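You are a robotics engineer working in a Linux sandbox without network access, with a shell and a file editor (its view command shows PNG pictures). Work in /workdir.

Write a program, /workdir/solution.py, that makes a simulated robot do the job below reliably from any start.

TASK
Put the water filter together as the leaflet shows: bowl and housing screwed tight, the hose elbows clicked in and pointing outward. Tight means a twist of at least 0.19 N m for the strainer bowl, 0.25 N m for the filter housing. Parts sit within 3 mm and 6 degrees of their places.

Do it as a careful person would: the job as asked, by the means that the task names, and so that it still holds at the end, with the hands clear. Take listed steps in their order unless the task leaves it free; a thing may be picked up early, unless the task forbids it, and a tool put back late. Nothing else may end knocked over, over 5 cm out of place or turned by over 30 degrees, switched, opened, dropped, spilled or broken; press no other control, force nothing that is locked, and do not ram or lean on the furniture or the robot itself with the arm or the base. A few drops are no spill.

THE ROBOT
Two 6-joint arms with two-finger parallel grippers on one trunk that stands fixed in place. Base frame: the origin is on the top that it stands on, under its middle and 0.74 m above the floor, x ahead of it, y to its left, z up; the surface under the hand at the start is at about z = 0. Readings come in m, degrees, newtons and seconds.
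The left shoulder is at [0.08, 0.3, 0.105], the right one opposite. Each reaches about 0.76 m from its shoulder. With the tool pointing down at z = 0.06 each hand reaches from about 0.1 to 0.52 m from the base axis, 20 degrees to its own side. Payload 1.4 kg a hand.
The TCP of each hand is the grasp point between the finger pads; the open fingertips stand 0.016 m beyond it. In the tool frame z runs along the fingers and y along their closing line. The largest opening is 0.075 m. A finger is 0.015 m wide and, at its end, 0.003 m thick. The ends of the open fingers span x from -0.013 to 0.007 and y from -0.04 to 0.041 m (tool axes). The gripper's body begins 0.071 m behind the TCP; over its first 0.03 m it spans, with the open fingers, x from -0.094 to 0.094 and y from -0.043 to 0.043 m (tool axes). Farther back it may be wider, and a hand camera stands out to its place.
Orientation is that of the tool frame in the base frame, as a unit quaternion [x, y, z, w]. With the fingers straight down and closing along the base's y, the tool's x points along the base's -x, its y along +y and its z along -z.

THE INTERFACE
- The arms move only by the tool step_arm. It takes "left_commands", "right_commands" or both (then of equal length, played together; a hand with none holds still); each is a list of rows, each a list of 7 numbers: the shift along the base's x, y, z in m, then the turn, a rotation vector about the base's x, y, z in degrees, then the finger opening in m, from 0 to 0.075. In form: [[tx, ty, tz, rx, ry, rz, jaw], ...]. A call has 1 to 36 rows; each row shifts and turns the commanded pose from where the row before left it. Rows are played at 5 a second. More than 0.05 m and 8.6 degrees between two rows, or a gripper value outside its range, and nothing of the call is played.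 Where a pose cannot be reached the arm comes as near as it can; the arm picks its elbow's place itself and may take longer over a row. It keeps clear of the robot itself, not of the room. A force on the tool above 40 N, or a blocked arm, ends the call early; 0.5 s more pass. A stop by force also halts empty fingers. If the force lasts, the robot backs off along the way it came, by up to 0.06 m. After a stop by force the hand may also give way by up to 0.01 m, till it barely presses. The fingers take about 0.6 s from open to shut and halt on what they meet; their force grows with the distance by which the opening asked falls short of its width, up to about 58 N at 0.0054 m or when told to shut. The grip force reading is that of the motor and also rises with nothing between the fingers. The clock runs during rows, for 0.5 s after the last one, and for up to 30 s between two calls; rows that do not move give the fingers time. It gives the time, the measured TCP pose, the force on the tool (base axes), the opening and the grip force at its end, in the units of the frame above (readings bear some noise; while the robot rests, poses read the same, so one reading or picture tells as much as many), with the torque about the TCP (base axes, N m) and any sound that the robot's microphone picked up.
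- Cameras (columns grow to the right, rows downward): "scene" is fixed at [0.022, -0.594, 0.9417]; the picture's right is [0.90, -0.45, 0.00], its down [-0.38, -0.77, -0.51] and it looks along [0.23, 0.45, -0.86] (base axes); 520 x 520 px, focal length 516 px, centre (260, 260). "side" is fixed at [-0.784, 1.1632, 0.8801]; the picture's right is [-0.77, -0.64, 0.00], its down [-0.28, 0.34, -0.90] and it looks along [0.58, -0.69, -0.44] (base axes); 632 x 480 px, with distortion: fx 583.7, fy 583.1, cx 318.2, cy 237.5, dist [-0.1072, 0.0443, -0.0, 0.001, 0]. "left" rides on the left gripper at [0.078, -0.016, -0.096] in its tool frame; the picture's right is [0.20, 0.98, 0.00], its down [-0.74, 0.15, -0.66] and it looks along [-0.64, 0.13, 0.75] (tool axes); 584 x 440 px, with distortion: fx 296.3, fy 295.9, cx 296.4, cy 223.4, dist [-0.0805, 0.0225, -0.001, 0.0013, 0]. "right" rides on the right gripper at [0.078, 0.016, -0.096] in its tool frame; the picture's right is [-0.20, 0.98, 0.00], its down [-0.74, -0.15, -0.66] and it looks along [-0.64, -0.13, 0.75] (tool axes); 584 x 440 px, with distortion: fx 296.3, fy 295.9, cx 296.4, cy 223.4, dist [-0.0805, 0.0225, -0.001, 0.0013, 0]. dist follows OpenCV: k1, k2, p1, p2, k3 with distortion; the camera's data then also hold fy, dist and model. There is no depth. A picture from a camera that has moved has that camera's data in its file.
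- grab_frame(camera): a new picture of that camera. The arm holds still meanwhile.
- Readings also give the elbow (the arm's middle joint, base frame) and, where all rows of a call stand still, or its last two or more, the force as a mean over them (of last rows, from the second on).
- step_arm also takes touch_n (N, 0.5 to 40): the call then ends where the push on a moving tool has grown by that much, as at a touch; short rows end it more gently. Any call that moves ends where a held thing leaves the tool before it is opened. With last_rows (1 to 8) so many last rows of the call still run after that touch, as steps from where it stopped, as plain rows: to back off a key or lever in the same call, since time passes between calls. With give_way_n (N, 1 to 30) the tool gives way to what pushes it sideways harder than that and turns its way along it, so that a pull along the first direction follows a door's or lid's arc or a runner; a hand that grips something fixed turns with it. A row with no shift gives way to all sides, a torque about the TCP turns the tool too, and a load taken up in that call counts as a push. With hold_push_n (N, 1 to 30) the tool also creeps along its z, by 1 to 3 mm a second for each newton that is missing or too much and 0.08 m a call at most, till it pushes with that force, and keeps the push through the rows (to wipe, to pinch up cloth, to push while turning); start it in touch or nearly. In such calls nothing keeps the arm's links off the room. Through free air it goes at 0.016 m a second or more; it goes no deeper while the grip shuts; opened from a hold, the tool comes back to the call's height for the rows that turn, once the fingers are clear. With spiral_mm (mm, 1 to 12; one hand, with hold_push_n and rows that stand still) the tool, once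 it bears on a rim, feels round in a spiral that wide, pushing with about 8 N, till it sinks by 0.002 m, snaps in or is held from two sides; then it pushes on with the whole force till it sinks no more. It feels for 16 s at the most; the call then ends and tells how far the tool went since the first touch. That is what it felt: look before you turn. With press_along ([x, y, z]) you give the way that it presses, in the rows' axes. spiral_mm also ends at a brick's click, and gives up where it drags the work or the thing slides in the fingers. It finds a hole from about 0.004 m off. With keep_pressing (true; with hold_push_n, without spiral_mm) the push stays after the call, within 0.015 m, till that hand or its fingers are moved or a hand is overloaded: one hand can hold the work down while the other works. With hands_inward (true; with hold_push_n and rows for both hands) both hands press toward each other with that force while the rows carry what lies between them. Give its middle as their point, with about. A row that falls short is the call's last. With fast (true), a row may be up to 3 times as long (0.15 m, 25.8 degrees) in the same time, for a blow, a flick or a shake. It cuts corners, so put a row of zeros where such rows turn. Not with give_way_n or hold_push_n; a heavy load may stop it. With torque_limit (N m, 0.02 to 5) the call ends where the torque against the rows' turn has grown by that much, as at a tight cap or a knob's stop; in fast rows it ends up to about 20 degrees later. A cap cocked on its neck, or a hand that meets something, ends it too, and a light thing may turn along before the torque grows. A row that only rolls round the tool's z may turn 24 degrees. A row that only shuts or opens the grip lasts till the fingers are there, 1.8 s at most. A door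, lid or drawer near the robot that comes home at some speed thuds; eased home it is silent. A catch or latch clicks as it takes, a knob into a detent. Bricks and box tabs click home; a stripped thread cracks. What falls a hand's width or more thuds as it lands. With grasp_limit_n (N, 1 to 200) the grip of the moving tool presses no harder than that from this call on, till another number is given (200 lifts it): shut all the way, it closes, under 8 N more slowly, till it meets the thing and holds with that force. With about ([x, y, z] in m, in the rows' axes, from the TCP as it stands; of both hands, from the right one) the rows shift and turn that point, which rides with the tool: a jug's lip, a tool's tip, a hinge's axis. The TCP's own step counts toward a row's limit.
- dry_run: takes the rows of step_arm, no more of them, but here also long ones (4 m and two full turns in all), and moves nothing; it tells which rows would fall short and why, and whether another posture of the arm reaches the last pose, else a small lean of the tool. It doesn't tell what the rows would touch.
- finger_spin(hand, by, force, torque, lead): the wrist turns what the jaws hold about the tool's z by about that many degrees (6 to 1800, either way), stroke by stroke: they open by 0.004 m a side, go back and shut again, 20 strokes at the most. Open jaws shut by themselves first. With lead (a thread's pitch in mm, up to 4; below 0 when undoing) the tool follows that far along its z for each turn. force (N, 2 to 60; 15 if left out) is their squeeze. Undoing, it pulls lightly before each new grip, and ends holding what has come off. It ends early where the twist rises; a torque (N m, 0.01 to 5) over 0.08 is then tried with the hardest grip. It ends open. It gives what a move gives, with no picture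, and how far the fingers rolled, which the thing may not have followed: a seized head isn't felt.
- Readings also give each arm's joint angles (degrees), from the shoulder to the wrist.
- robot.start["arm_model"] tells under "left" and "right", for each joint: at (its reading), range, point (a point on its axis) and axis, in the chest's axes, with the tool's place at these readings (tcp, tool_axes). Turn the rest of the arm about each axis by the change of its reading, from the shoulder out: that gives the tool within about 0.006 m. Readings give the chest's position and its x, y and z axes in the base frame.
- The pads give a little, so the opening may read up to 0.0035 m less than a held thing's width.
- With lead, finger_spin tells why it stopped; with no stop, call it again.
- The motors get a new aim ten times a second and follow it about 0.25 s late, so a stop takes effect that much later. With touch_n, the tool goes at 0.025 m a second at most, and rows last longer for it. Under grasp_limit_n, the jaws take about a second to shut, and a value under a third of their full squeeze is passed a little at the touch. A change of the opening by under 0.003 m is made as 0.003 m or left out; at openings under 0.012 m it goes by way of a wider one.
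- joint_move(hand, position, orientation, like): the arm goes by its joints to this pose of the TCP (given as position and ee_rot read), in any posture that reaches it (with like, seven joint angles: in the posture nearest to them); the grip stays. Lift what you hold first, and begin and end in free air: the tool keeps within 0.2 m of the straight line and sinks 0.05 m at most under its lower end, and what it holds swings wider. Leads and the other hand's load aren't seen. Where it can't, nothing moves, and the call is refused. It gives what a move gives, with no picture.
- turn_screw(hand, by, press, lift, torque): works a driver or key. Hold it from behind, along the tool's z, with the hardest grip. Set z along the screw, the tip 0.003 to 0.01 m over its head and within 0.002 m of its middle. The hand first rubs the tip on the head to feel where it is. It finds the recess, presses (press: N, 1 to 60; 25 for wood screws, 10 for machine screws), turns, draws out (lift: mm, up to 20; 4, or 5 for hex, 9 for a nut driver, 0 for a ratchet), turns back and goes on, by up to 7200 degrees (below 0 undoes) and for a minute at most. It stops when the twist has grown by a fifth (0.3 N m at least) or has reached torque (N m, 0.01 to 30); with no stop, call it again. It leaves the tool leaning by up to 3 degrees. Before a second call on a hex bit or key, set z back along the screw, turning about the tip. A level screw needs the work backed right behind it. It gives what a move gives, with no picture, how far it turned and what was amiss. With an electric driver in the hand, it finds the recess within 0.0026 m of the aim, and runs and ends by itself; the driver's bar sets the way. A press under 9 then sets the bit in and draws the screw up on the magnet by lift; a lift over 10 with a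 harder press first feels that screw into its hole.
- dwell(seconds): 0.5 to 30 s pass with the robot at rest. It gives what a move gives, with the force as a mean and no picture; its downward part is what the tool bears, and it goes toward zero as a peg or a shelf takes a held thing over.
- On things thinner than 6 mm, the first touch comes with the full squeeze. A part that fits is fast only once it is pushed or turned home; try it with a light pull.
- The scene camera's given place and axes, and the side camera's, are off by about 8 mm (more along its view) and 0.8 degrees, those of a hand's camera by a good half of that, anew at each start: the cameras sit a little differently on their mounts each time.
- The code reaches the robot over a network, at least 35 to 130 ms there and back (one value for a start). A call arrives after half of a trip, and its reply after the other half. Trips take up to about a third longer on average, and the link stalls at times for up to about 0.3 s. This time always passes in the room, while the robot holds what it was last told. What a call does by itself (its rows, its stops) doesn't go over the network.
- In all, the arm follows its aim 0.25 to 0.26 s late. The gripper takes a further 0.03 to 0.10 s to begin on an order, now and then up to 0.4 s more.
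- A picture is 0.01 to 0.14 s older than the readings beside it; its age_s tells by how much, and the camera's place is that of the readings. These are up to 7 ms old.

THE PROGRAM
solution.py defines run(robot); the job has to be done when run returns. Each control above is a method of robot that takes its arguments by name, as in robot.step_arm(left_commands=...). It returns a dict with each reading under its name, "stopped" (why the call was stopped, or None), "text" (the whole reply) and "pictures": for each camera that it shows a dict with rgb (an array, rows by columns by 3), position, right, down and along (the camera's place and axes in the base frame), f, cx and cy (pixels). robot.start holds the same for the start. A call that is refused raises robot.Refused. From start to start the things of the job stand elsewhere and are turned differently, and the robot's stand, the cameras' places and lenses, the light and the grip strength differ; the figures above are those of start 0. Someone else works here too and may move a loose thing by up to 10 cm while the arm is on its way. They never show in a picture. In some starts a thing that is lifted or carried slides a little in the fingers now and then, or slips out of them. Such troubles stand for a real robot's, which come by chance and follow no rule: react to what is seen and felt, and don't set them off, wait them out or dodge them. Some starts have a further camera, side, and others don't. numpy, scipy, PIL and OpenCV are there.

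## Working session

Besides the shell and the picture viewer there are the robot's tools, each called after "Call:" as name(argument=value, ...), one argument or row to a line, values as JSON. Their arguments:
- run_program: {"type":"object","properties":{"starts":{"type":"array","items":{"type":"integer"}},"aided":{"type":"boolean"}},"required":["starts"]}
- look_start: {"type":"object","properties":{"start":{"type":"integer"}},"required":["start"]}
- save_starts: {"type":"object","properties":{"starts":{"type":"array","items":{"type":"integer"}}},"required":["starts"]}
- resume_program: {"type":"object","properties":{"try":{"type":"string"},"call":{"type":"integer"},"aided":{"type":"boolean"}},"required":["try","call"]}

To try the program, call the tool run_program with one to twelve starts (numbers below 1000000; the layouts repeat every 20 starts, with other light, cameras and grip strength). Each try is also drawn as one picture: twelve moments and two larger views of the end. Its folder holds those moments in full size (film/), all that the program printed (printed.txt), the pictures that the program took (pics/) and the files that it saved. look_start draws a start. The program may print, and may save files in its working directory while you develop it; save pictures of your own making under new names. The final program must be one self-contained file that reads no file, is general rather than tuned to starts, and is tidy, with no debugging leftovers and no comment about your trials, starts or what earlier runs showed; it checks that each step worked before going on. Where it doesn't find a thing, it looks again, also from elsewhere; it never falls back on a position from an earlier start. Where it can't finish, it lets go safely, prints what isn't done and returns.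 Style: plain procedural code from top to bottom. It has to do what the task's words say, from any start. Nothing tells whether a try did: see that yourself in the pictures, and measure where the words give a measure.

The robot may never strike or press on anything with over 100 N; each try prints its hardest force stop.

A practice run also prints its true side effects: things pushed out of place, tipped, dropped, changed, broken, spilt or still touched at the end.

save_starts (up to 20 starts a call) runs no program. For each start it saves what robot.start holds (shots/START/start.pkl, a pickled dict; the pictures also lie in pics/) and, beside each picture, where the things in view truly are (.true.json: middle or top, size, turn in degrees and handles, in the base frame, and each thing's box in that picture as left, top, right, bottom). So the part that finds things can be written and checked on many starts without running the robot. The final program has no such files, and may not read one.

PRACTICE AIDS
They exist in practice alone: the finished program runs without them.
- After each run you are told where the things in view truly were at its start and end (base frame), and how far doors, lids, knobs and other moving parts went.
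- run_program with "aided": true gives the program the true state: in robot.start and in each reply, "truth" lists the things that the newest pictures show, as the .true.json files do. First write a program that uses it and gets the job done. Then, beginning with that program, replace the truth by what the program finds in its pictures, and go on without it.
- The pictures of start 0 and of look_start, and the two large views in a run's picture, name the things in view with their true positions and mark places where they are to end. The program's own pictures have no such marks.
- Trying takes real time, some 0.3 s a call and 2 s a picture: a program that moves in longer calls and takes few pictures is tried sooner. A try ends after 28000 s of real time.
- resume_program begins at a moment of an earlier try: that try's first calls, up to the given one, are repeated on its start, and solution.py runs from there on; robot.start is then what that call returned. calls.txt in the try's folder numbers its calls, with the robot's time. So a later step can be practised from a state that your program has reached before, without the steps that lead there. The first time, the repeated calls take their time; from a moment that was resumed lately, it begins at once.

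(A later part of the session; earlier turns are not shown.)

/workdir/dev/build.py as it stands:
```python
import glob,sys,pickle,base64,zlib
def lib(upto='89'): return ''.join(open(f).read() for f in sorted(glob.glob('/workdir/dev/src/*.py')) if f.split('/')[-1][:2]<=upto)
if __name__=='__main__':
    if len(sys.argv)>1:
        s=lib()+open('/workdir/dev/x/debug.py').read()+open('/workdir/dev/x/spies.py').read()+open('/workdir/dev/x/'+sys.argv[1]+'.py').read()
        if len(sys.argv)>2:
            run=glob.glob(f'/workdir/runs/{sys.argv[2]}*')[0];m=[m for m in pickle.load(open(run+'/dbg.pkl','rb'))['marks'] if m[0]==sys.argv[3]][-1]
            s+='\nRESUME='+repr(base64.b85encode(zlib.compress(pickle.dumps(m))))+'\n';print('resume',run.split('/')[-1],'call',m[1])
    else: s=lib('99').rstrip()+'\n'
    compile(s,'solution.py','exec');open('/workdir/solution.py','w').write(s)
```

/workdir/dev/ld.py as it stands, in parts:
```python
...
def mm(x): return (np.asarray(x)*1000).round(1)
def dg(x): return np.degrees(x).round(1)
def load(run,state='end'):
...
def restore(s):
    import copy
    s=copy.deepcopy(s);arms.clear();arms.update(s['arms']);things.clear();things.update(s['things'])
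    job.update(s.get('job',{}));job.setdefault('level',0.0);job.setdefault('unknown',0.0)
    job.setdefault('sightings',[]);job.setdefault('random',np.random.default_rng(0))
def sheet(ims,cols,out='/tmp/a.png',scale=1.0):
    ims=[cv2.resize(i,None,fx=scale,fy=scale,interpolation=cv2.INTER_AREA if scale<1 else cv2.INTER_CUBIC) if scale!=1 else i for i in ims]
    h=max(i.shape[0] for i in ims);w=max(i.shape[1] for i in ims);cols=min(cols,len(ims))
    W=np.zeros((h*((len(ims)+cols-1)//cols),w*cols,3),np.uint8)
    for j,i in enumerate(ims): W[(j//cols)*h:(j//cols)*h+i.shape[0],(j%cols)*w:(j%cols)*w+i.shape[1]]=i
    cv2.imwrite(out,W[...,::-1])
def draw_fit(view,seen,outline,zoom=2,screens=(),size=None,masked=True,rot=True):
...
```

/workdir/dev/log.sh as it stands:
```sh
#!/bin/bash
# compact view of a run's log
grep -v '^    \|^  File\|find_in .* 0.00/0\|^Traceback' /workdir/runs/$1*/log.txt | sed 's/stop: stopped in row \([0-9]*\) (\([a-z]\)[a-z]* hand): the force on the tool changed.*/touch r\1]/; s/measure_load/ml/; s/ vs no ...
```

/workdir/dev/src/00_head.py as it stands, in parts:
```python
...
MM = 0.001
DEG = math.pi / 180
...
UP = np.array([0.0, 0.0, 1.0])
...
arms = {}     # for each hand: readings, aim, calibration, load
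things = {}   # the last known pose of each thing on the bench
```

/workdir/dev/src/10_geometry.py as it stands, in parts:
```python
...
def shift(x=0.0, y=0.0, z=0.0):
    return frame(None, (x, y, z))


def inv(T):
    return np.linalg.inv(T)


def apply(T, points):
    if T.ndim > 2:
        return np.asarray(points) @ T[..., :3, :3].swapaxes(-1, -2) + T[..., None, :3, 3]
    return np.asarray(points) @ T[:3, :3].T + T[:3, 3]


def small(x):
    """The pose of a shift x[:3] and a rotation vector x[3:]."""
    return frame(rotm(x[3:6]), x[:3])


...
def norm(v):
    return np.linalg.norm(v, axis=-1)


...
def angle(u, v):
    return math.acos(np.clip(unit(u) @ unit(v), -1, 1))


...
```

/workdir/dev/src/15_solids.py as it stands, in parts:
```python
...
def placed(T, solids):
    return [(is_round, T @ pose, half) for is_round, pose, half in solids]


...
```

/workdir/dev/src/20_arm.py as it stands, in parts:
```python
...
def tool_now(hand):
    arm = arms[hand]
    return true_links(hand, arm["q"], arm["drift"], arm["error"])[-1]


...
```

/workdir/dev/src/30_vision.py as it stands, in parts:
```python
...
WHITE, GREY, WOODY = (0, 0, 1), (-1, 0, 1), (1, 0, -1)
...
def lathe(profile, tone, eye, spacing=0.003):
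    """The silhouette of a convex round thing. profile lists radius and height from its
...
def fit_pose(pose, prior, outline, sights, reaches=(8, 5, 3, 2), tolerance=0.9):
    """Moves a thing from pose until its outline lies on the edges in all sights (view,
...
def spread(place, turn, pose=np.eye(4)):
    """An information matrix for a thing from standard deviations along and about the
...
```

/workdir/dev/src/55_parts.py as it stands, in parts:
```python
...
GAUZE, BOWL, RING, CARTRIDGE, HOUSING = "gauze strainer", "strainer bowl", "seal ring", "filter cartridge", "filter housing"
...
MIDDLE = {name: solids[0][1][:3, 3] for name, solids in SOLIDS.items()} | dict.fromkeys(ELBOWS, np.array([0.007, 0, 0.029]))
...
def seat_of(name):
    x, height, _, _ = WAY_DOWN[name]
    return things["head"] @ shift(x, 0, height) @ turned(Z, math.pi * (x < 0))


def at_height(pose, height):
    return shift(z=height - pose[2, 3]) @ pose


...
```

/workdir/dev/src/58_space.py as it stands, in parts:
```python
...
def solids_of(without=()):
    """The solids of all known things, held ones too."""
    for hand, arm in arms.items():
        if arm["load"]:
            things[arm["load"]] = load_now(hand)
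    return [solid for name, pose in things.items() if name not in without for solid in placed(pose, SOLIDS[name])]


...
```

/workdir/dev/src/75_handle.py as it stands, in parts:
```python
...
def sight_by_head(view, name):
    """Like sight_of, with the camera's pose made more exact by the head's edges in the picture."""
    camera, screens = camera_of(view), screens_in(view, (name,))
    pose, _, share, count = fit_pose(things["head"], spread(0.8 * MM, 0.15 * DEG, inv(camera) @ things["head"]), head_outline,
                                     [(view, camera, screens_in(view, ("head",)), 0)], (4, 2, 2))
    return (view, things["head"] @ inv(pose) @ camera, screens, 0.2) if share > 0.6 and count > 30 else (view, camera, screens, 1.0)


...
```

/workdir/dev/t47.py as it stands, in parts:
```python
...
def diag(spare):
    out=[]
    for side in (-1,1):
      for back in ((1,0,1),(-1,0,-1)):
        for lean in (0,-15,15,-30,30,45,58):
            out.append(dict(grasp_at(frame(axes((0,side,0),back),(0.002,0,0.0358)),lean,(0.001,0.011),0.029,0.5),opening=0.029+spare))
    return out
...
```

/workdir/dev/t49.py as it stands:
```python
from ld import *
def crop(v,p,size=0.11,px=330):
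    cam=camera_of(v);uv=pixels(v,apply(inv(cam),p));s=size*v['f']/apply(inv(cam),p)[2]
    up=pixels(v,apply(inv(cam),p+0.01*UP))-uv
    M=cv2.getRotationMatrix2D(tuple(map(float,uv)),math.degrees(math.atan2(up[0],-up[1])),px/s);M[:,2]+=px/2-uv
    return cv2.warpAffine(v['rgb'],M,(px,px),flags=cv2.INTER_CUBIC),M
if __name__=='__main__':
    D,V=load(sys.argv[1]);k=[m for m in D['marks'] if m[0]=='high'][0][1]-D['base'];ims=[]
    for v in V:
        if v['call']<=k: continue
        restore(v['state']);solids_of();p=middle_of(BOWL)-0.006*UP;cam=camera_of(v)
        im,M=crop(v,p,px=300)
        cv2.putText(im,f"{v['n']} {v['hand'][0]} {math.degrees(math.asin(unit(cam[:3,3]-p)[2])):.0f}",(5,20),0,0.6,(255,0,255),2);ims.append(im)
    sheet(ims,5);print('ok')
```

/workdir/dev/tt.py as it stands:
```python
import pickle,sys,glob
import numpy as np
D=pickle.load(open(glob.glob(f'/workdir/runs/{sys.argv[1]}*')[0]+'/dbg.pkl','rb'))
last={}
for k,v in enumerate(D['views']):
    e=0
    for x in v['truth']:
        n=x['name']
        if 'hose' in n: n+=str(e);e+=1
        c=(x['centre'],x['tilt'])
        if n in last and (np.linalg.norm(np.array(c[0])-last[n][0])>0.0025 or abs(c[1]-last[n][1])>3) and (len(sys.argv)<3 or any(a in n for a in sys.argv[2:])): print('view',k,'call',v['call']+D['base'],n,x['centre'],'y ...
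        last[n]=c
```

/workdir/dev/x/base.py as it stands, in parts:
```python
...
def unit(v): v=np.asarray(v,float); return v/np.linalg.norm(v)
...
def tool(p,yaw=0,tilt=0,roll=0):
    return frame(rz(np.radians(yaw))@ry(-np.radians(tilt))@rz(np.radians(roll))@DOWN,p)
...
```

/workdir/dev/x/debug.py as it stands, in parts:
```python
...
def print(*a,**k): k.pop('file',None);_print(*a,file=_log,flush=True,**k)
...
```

View /tmp/a.png

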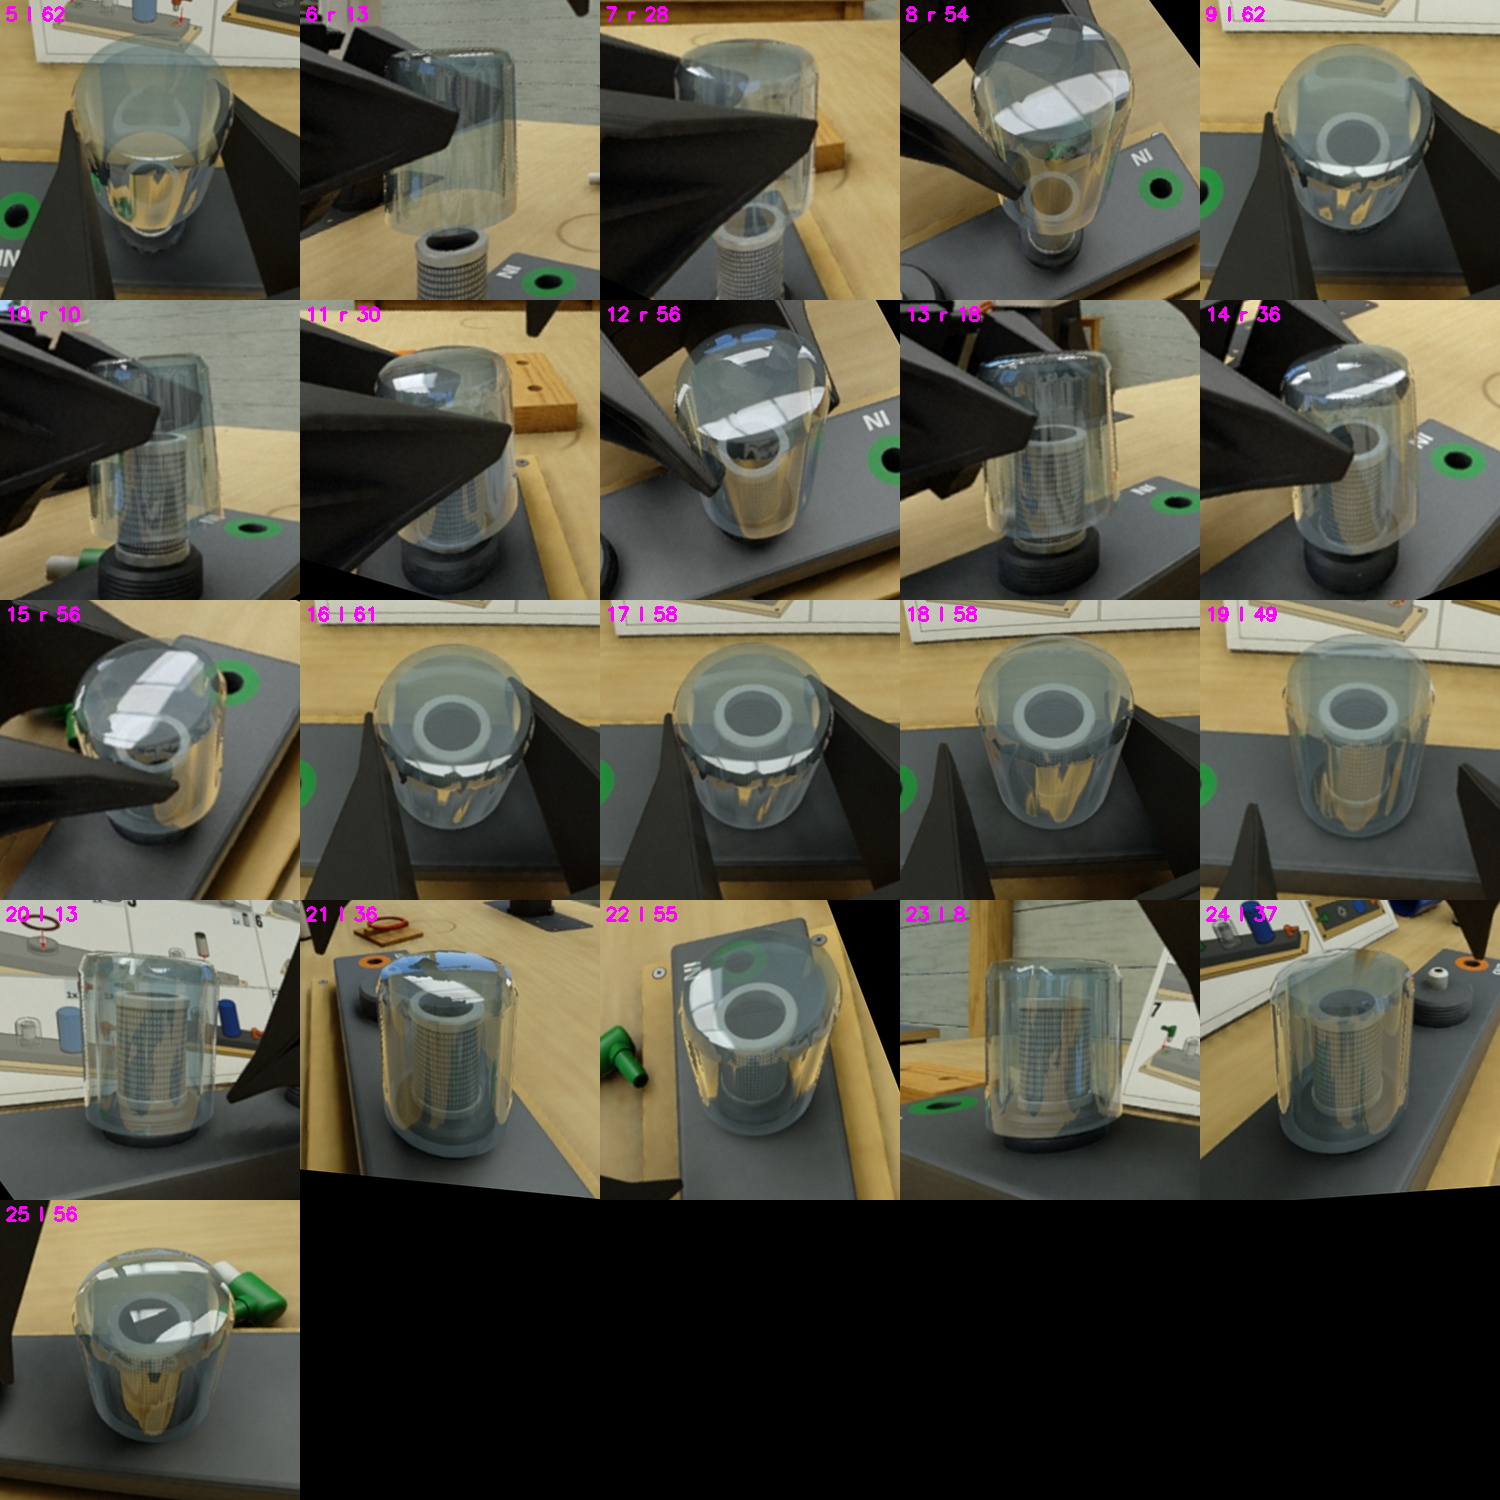

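```bash
cd /workdir/dev; ./log.sh 034_start11 | grep -v mark; python3 tt.py 034_start11 bowl; python3 build.py bowlx 030_start18 'gauze strainer done'
```

```text
 find_open_end [(0, -0.0), (1, -0.0), (2, 2.9), (3, 2.7)]
 plan_for bowl left merit 0.71 lean 42 w48
 close_on True gap 47.1 force 31.4
 sink [][-1.2 0.6 17.4]
 sink ['spiral_mm'][ 1.3 -1.5 12. ]
view 5 call 156 strainer bowl [0.297, -0.055, 0.13] yaw 39.0 tilt 3
view 9 call 171 strainer bowl [0.297, -0.055, 0.093] yaw 39.0 tilt 3
view 16 call 195 strainer bowl [0.297, -0.056, 0.088] yaw 39.0 tilt 4
view 17 call 197 strainer bowl [0.301, -0.053, 0.083] yaw 41.0 tilt 2
view 18 call 201 strainer bowl [0.3, -0.052, 0.079] yaw 38.0 tilt 0
resume 030_start18 call 190
```

Call:
resume_program(
  try="030_start18",
  call=190,
  aided=true,
)

```text
start 18: the program ran to its end; ended at 813 s after 91 calls; force stops 0; side effects: none; picture: runs/035_start18/film.png
truly, at the start (base frame, m): gauze strainer middle [0.444, 0.466, 0.02], turned -62.0 degrees; seal ring middle [0.215, -0.123, 0.02], turned 63.0 degrees; filter cartridge middle [0.471, -0.024, 0.04], turned 42.0 degrees; strainer bowl middle [0.214, 0.256, 0.024], turned -38.0 degrees; filter housing middle [0.318, -0.366, 0.029], turned -48.0 degrees; hose elbow middle [0.353, 0.316, 0.008], turned 67.0 degrees; hose elbow middle [0.435, 0.072, 0.012], turned 54.0 degrees; elbow block middle [0.425, 0.34, 0.013], turned -90.0 degrees; seal rest middle [0.215, -0.123, 0.009], turned -117.0 degrees; filter leaflet middle [0.646, 0.151, 0.133], turned -86.0 degrees
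truly, at the end (base frame, m): gauze strainer middle [0.351, 0.098, 0.074], turned -128.0 degrees; seal ring middle [0.215, -0.123, 0.02], turned 63.0 degrees; filter cartridge middle [0.471, -0.024, 0.04], turned 42.0 degrees; strainer bowl middle [0.35, 0.098, 0.079], turned 145.0 degrees; filter housing middle [0.32, -0.303, 0.029], turned -159.0 degrees; hose elbow middle [0.353, 0.316, 0.008], turned 67.0 degrees; hose elbow middle [0.435, 0.072, 0.012], turned 54.0 degrees; elbow block middle [0.425, 0.34, 0.013], turned -90.0 degrees; seal rest middle [0.215, -0.123, 0.009], turned -117.0 degrees
```

```bash
cd /workdir/dev; ./log.sh 035_start18 | grep -v mark; python3 tt.py 035_start18 bowl; python3 build.py bowlx 030_start19 'gauze strainer done'
```

```text
 find_open_end [(0, 0.0), (1, 0.0), (2, 1.8), (3, 2.1)]
 plan_for bowl left merit 0.69 lean -68 w48
 close_on True gap 47.4 force 31.7
 sink [][-1.4 -0.2 6.4]
 sink ['spiral_mm'][-2.3 -4. 5.7]
view 5 call 220 strainer bowl [0.35, 0.098, 0.134] yaw 150.0 tilt 1
view 9 call 232 strainer bowl [0.349, 0.099, 0.094] yaw 150.0 tilt 0
view 16 call 257 strainer bowl [0.35, 0.098, 0.079] yaw 150.0 tilt 0
resume 030_start19 call 145
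```

Call:
resume_program(
  try="030_start19",
  call=145,
  aided=true,
)

```text
start 19: the program ran to its end; ended at 793 s after 118 calls; force stops 0; side effects: none; picture: runs/036_start19/film.png
truly, at the start (base frame, m): gauze strainer middle [0.514, 0.246, 0.02], turned 43.0 degrees; seal ring middle [0.389, -0.386, 0.02], turned 92.0 degrees; filter cartridge middle [0.429, -0.045, 0.04], turned -87.0 degrees; strainer bowl middle [0.151, 0.206, 0.024], turned -38.0 degrees; filter housing middle [0.22, -0.431, 0.029], turned -80.0 degrees; hose elbow middle [0.26, 0.227, 0.008], turned -31.0 degrees; hose elbow middle [0.278, 0.033, 0.013], turned -101.0 degrees; elbow block middle [0.425, 0.19, 0.013], turned -90.0 degrees; seal rest middle [0.389, -0.386, 0.009], turned -88.0 degrees; filter leaflet middle [0.584, -0.23, 0.133], turned -93.0 degrees
truly, at the end (base frame, m): gauze strainer middle [0.35, -0.051, 0.074], turned 12.0 degrees; seal ring middle [0.389, -0.386, 0.02], turned 92.0 degrees; filter cartridge middle [0.429, -0.045, 0.04], turned -87.0 degrees; strainer bowl middle [0.35, -0.052, 0.079], turned 139.0 degrees; filter housing middle [0.22, -0.431, 0.029], turned -80.0 degrees; hose elbow middle [0.26, 0.227, 0.008], turned -31.0 degrees; hose elbow middle [0.278, 0.033, 0.013], turned -101.0 degrees; seal rest middle [0.389, -0.386, 0.009], turned -88.0 degrees; elbow block middle [0.425, 0.19, 0.013], turned -90.0 degrees; filter leaflet middle [0.584, -0.23, 0.133], turned -93.0 degrees
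```

```bash
cd /workdir/dev; ./log.sh 036_start19 | grep -v mark; python3 tt.py 036_start19 bowl; python3 build.py bowlx 030_start15 'gauze strainer done'
```

```text
 find_in bowl 0.64/2
 find_open_end [(2, 0.0), (3, -0.0), (4, 1.7), (5, 0.0), (6, -0.0), (7, 0.0), (8, 0.0)]
 plan_for bowl right merit 0.76 lean 42 w48
 pick FAILED
 find_open_end [(10, 0.0), (11, -0.0), (12, 0.2), (13, 2.9), (14, 1.0)]
 plan_for bowl right merit 0.69 lean 50 w48
 close_on True gap 46.8 force 29.7
 sink [][ 0.9 -0.4 7.2]
 sink ['spiral_mm'][-0.2 -3. 6.7]
view 16 call 194 strainer bowl [0.349, -0.051, 0.131] yaw 139.0 tilt 2
view 20 call 212 strainer bowl [0.349, -0.052, 0.094] yaw 139.0 tilt 1
view 27 call 239 strainer bowl [0.35, -0.052, 0.079] yaw 138.0 tilt 0
resume 030_start15 call 126
```

Call:
resume_program(
  try="030_start15",
  call=126,
  aided=true,
)

```text
start 15: the program ran to its end; ended at 658 s after 101 calls; force stops 0; side effects: none; picture: runs/037_start15/film.png
truly, at the start (base frame, m): gauze strainer middle [0.465, 0.238, 0.02], turned 22.0 degrees; seal ring middle [0.322, -0.211, 0.02], turned 78.0 degrees; filter cartridge middle [0.218, -0.206, 0.04], turned 5.0 degrees; strainer bowl middle [0.306, 0.46, 0.024], turned -9.0 degrees; filter housing middle [0.481, 0.024, 0.029], turned 66.0 degrees; hose elbow middle [0.424, 0.135, 0.008], turned 39.0 degrees; hose elbow middle [0.238, 0.328, 0.008], turned -65.0 degrees; elbow block middle [0.425, 0.39, 0.013], turned -90.0 degrees; seal rest middle [0.322, -0.211, 0.009], turned -102.0 degrees; filter leaflet middle [0.671, 0.123, 0.133], turned -91.0 degrees
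truly, at the end (base frame, m): gauze strainer middle [0.35, 0.148, 0.074], turned 4.0 degrees; seal ring middle [0.322, -0.211, 0.02], turned 78.0 degrees; filter cartridge middle [0.218, -0.206, 0.04], turned 5.0 degrees; strainer bowl middle [0.35, 0.148, 0.079], turned -176.0 degrees; filter housing middle [0.481, 0.024, 0.029], turned 66.0 degrees; hose elbow middle [0.424, 0.135, 0.008], turned 39.0 degrees; hose elbow middle [0.238, 0.328, 0.008], turned -65.0 degrees; elbow block middle [0.425, 0.39, 0.013], turned -90.0 degrees; seal rest middle [0.322, -0.211, 0.009], turned -102.0 degrees
```

```bash
cd /workdir/dev; ./log.sh 037_start15 | grep -v mark; python3 tt.py 037_start15 bowl
```

```text
 find_open_end [(0, 0.0), (1, 0.0), (2, 1.9), (3, 1.0), (4, 2.2), (5, 2.9)]
 plan_for bowl left merit 0.57 lean -79 w48
 close_on True gap 47.2 force 30.6
 sink [][ 0.3 -1. 5.7]
 sink ['spiral_mm'][-0.5 -2.5 5.7]
view 7 call 155 strainer bowl [0.35, 0.148, 0.134] yaw -173.0 tilt 0
view 11 call 174 strainer bowl [0.35, 0.148, 0.097] yaw -173.0 tilt 0
view 18 call 199 strainer bowl [0.35, 0.148, 0.079] yaw -173.0 tilt 0
```

```bash
cd /workdir/dev; cat > t50.py <<'EOF'
from t49 import *
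import ld
RUNS=['033_start16','034_start11','035_start18','036_start19','037_start15']
def groups(run):
    D,V=load(run);M={m[0]:m[1]-D['base'] for m in D['marks']}
    G={'high':[v for v in V if M['high']<v['call']<=M['low']],'low':[v for v in V if M['low']<v['call']<=M['sunk']][:-1],'stands':[v for v in V if M['stands']<=v['call']]}
    base=[x for x in V[-1]['truth'] if x['name']==BOWL][0]['centre']
    for k,vs in G.items():
        t=[x for v in vs for x in v['truth'] if x['name']==BOWL][0]
        d=np.array(t['centre'])-[base[0],base[1],0]
        sights=[]
        for v in vs:
            restore(v['state']);things.pop(GAUZE,None);sights.append(sight_by_head(v,BOWL))
        restore(vs[0]['state']);solids_of()
        guess=things[BOWL] if k!='stands' else at_height(seat_of(BOWL),0.05)
        true=apply(things['head'],[-0.048-d[1],d[0],d[2]])
        yield k,sights,guess,true,t['tilt']
def outl(tone,r=0.024,top=(0.054,0.0205)):
    return lambda eye: lathe([(r,0),(r,top[0]),(top[1],0.058)],tone,eye)
if __name__=='__main__':
    ims=[]
    for run in RUNS:
        for k,sights,guess,true,tilt in groups(run):
            s=f'{run} {k:6} guess off {mm(apply(guess,MIDDLE[BOWL])-true)} tilt {tilt}'
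            for tone in (WHITE,(0,0,0.99),(-0.5,0,1.2)):
                prior=spread(3*MM,4*DEG,shift(*-MIDDLE[BOWL]))+np.diag([0,0,0,0,0,1e6])
                pose,_,share,count=fit_pose(guess,prior,outl(tone),sights,(8,5,3,2,2),1.3)
                s+=f' | {share:.2f} {mm(apply(pose,MIDDLE[BOWL])-true)} {dg(angle(pose[:3,2],UP))}'
                if tone==WHITE and run==sys.argv[1]:
                    for v,cam,scr,_ in sights: ims.append(draw_fit(v,inv(cam)@pose,outl(tone),2,placed(inv(cam),scr),(330,330)))
            print(s)
    sheet(ims[4:16],4);print('ok')
EOF
python3 t50.py 034_start11
```

```text
033_start16 high   guess off [-0.5 -0.4 -2.5] tilt 1 | 0.83 [-0.4  0.2 -0.5] 0.4 | 0.56 [-0.7  0.4 -0.8] 1.2 | 0.57 [-0.6  0.3 -0.7] 0.7
033_start16 low    guess off [ 0.3 -1.4  0.3] tilt 5 | 0.80 [-0.  -0.6 -0.1] 4.2 | 0.63 [-0.1 -0.9  0. ] 4.4 | 0.64 [-0.1 -0.8  0. ] 4.4
033_start16 stands guess off [0. 0. 0.] tilt 0 | 0.76 [-0.1 -0.1 -0.7] 0.3 | 0.60 [-0.1 -0.1 -0.8] 0.5 | 0.57 [-0.1 -0.1 -0.8] 0.6
034_start11 high   guess off [3.3 3.4 0.6] tilt 3 | 0.55 [ 1.7  2.2 -0.9] 4.2 | 0.55 [ 0.5  1.  -1.2] 4.7 | 0.54 [ 0.6  1.  -1.3] 5.0
034_start11 low    guess off [3.2 3.1 0.9] tilt 3 | 0.81 [ 0.1 -0.1 -0.8] 2.8 | 0.72 [-0.  -0.  -0.8] 2.5 | 0.66 [ 0.1  0.1 -0.8] 2.9
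034_start11 stands guess off [0. 0. 0.] tilt 0 | 0.77 [ 0.2  0.  -0.8] 0.2 | 0.59 [ 0.2 -0.  -0.9] 0.1 | 0.60 [ 0.2 -0.1 -0.9] 0.3
035_start18 high   guess off [ 0.5 -0.1 -1.5] tilt 1 | 0.73 [-0.1  0.6 -0.7] 0.6 | 0.50 [-0.1  0.8 -1. ] 0.6 | 0.52 [-0.2  0.4 -0.7] 0.8
035_start18 low    guess off [ 0.9 -0.9 -0.6] tilt 0 | 0.81 [ 0.3 -0.  -0.1] 0.6 | 0.68 [ 0.1  0.1 -0.1] 0.9 | 0.67 [ 0.1  0.1 -0. ] 1.2
035_start18 stands guess off [0. 0. 0.] tilt 0 | 0.80 [-0.   0.1 -0.6] 0.3 | 0.63 [-0.   0.2 -0.7] 0.2 | 0.64 [ 0.1  0.1 -0.7] 0.4
036_start19 high   guess off [ 1.2 -0.5  0.1] tilt 2 | 0.76 [ 0.2 -0.1 -0.1] 1.1 | 0.61 [ 0.2  0.2 -0.1] 1.2 | 0.63 [ 0.2  0.1 -0.1] 1.3
036_start19 low    guess off [0.4 0.6 0. ] tilt 1 | 0.77 [-0.3  0.3 -0.4] 0.6 | 0.73 [-0.4  0.4 -0.4] 0.5 | 0.69 [-0.5  0.4 -0.5] 0.5
036_start19 stands guess off [0. 0. 0.] tilt 0 | 0.77 [ 0.2  0.  -0.8] 0.2 | 0.56 [ 0.3 -0.1 -0.7] 0.4 | 0.58 [ 0.2  0.  -0.8] 0.2
037_start15 high   guess off [-0.7 -0.1 -1.9] tilt 0 | 0.74 [-0.1 -0.  -0.6] 1.1 | 0.42 [-0.2 -0.2 -0.7] 0.8 | 0.42 [-0.2 -0.1 -0.8] 0.8
037_start15 low    guess off [ 0.3 -0.1 -1.8] tilt 0 | 0.72 [ 0.3  0.3 -0.7] 0.8 | 0.59 [ 0.3  0.3 -0.6] 0.8 | 0.55 [ 0.3  0.2 -0.6] 1.0
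037_start15 stands guess off [0. 0. 0.] tilt 0 | 0.82 [ 0.1 -0.3 -0.9] 0.6 | 0.57 [ 0.1 -0.2 -0.8] 0.4 | 0.59 [ 0.1 -0.1 -0.8] 0.3
ok
```

```bash
cd /workdir/dev; cat > t51.py <<'EOF'
from t50 import *
import time
rng=np.random.default_rng(1)
O=outl(WHITE);Z6=np.diag([0,0,0,0,0,1e6])
res={}
for run in RUNS:
    for k,sights,guess,true,tilt in groups(run):
        if k=='stands': continue
        hand=[h for h in arms if arms[h]['load']][0];tool=tool_now(hand)
        g=shift(*(true-apply(guess,MIDDLE[BOWL])))@guess
        ref=fit_pose(g,spread(3*MM,4*DEG,shift(*-MIDDLE[BOWL]))+Z6,O,sights,(8,5,3,2,2),1.3)[0]
        for j in range(1,len(sights)):
          slope=math.degrees(math.asin(unit(sights[j][1][:3,3]-ref[:3,3])[2]))
          for trial in range(4):
            x=np.r_[rng.normal(0,3*MM),0,rng.normal(0,3*MM),0,rng.normal(0,4*DEG),0]
            asg=small(x)@inv(tool)@ref
            for nv in (2,3):
              S=[sights[0],sights[j]]+[sights[j%(len(sights)-1)+1]]*(nv==3)
              def fit(st,slide,swing,reaches):
                pr=spread((slide,0.6*MM,slide),(max(DEG,swing/4),swing,max(DEG,swing/3)),st)+Z6
                p,_,sh,c=fit_pose(tool@st,pr,O,S,reaches,1.3);return sh,p
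              t=time.time()
              c={'a':fit(asg,1.5*MM,2*DEG,(6,4,2,2)),'b':fit(asg,4.8*MM,8*DEG,(12,8,5,3,2)),'c':fit(asg,9.6*MM,16*DEG,(24,18,12,8,5,3,2))}
              c['abc']=max(c.values(),key=lambda r:r[0])
              c['multi']=max([c['abc']]+[fit(shift(a*4*MM,0,b*4*MM)@asg,3*MM,6*DEG,(10,8,5,3,2)) for a,b in((1,1),(1,-1),(-1,1),(-1,-1))],key=lambda r:r[0])
              for n,(sh,p) in c.items(): res.setdefault((k,nv,n),[]).append((sh,norm((p-ref)[:2,3])*1000,dg(angle(p[:3,2],ref[:3,2])),slope))
for key,r in sorted(res.items()):
    r=np.array(r);ok=(r[:,1]<1.2)&(r[:,2]<2.5)
    print(key,'ok %.2f'%ok.mean(),'share ok',np.percentile(r[ok,0],[0,5,50]).round(2),'bad',np.percentile(r[~ok,0],[50,90,100]).round(2) if (~ok).any() else '','err',np.percentile(r[:,1],[50,90,100]).round(1),'by slope',[round(ok[(r[:,3]>a)&(r[:,3]<=b)].mean(),2) for a,b in((0,30),(30,45),(45,90))])
EOF
time python3 t51.py
```

```text
('high', 2, 'a') ok 0.63 share ok [0.55 0.61 0.77] bad [0.48 0.7  0.84] err [0.6 4.5 9.1] by slope [np.float64(0.8), np.float64(0.5), np.float64(0.6)]
('high', 2, 'abc') ok 0.88 share ok [0.56 0.69 0.79] bad [0.72 0.84 0.84] err [0.5 1.3 7.4] by slope [np.float64(0.9), np.float64(0.75), np.float64(1.0)]
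('high', 2, 'b') ok 0.83 share ok [0.56 0.67 0.77] bad [0.64 0.69 0.74] err [0.6 1.7 7.9] by slope [np.float64(0.95), np.float64(0.65), np.float64(0.9)]
('high', 2, 'c') ok 0.68 share ok [0.56 0.65 0.78] bad [0.53 0.71 0.72] err [ 0.7  6.5 13.8] by slope [np.float64(0.8), np.float64(0.35), np.float64(0.9)]
('high', 2, 'multi') ok 0.87 share ok [0.71 0.72 0.79] bad [0.74 0.84 0.84] err [0.5 1.7 7.7] by slope [np.float64(0.95), np.float64(0.65), np.float64(1.0)]
('high', 3, 'a') ok 0.73 share ok [0.49 0.56 0.74] bad [0.42 0.61 0.78] err [0.3 4.2 8.2] by slope [np.float64(0.9), np.float64(0.75), np.float64(0.55)]
('high', 3, 'abc') ok 0.92 share ok [0.68 0.69 0.76] bad [0.77 0.78 0.78] err [0.3 0.7 1.8] by slope [np.float64(0.75), np.float64(1.0), np.float64(1.0)]
('high', 3, 'b') ok 0.88 share ok [0.47 0.68 0.76] bad [0.76 0.77 0.78] err [0.3 0.8 5.2] by slope [np.float64(0.8), np.float64(0.9), np.float64(0.95)]
('high', 3, 'c') ok 0.82 share ok [0.66 0.67 0.75] bad [0.6  0.77 0.78] err [0.3 0.9 1.8] by slope [np.float64(0.6), np.float64(1.0), np.float64(0.85)]
('high', 3, 'multi') ok 0.92 share ok [0.7  0.7  0.77] bad [0.78 0.78 0.78] err [0.3 0.7 2. ] by slope [np.float64(0.8), np.float64(0.95), np.float64(1.0)]
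('low', 2, 'a') ok 0.68 share ok [0.53 0.63 0.82] bad [0.63 0.79 0.84] err [0.4 2.6 5.3] by slope [np.float64(0.68), np.float64(0.6), np.float64(0.78)]
('low', 2, 'abc') ok 0.76 share ok [0.62 0.68 0.82] bad [0.69 0.82 0.84] err [0.4 2.  9.4] by slope [np.float64(0.65), np.float64(0.75), np.float64(0.88)]
('low', 2, 'b') ok 0.62 share ok [0.6  0.67 0.81] bad [0.66 0.82 0.86] err [0.6 2.5 8.9] by slope [np.float64(0.5), np.float64(0.65), np.float64(0.72)]
('low', 2, 'c') ok 0.56 share ok [0.61 0.68 0.81] bad [0.67 0.82 0.86] err [ 0.7  3.9 11.7] by slope [np.float64(0.38), np.float64(0.62), np.float64(0.68)]
('low', 2, 'multi') ok 0.82 share ok [0.63 0.69 0.82] bad [0.7  0.82 0.84] err [0.4 1.5 9.4] by slope [np.float64(0.75), np.float64(0.8), np.float64(0.9)]
('low', 3, 'a') ok 0.77 share ok [0.59 0.65 0.8 ] bad [0.58 0.74 0.78] err [0.3 1.5 9. ] by slope [np.float64(0.75), np.float64(0.8), np.float64(0.75)]
('low', 3, 'abc') ok 0.85 share ok [0.63 0.72 0.82] bad [0.72 0.77 0.8 ] err [0.2 1.1 2.4] by slope [np.float64(0.8), np.float64(1.0), np.float64(0.75)]
('low', 3, 'b') ok 0.79 share ok [0.63 0.69 0.8 ] bad [0.72 0.79 0.84] err [0.3 1.4 2.4] by slope [np.float64(0.85), np.float64(0.9), np.float64(0.62)]
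('low', 3, 'c') ok 0.78 share ok [0.59 0.69 0.8 ] bad [0.71 0.8  0.84] err [0.3 1.3 2.4] by slope [np.float64(0.82), np.float64(0.9), np.float64(0.6)]
('low', 3, 'multi') ok 0.89 share ok [0.64 0.72 0.82] bad [0.76 0.78 0.8 ] err [0.2 1.1 2.4] by slope [np.float64(0.85), np.float64(1.0), np.float64(0.82)]
real	1m6.719s
user	1m6.739s
sys	0m0.152s
```

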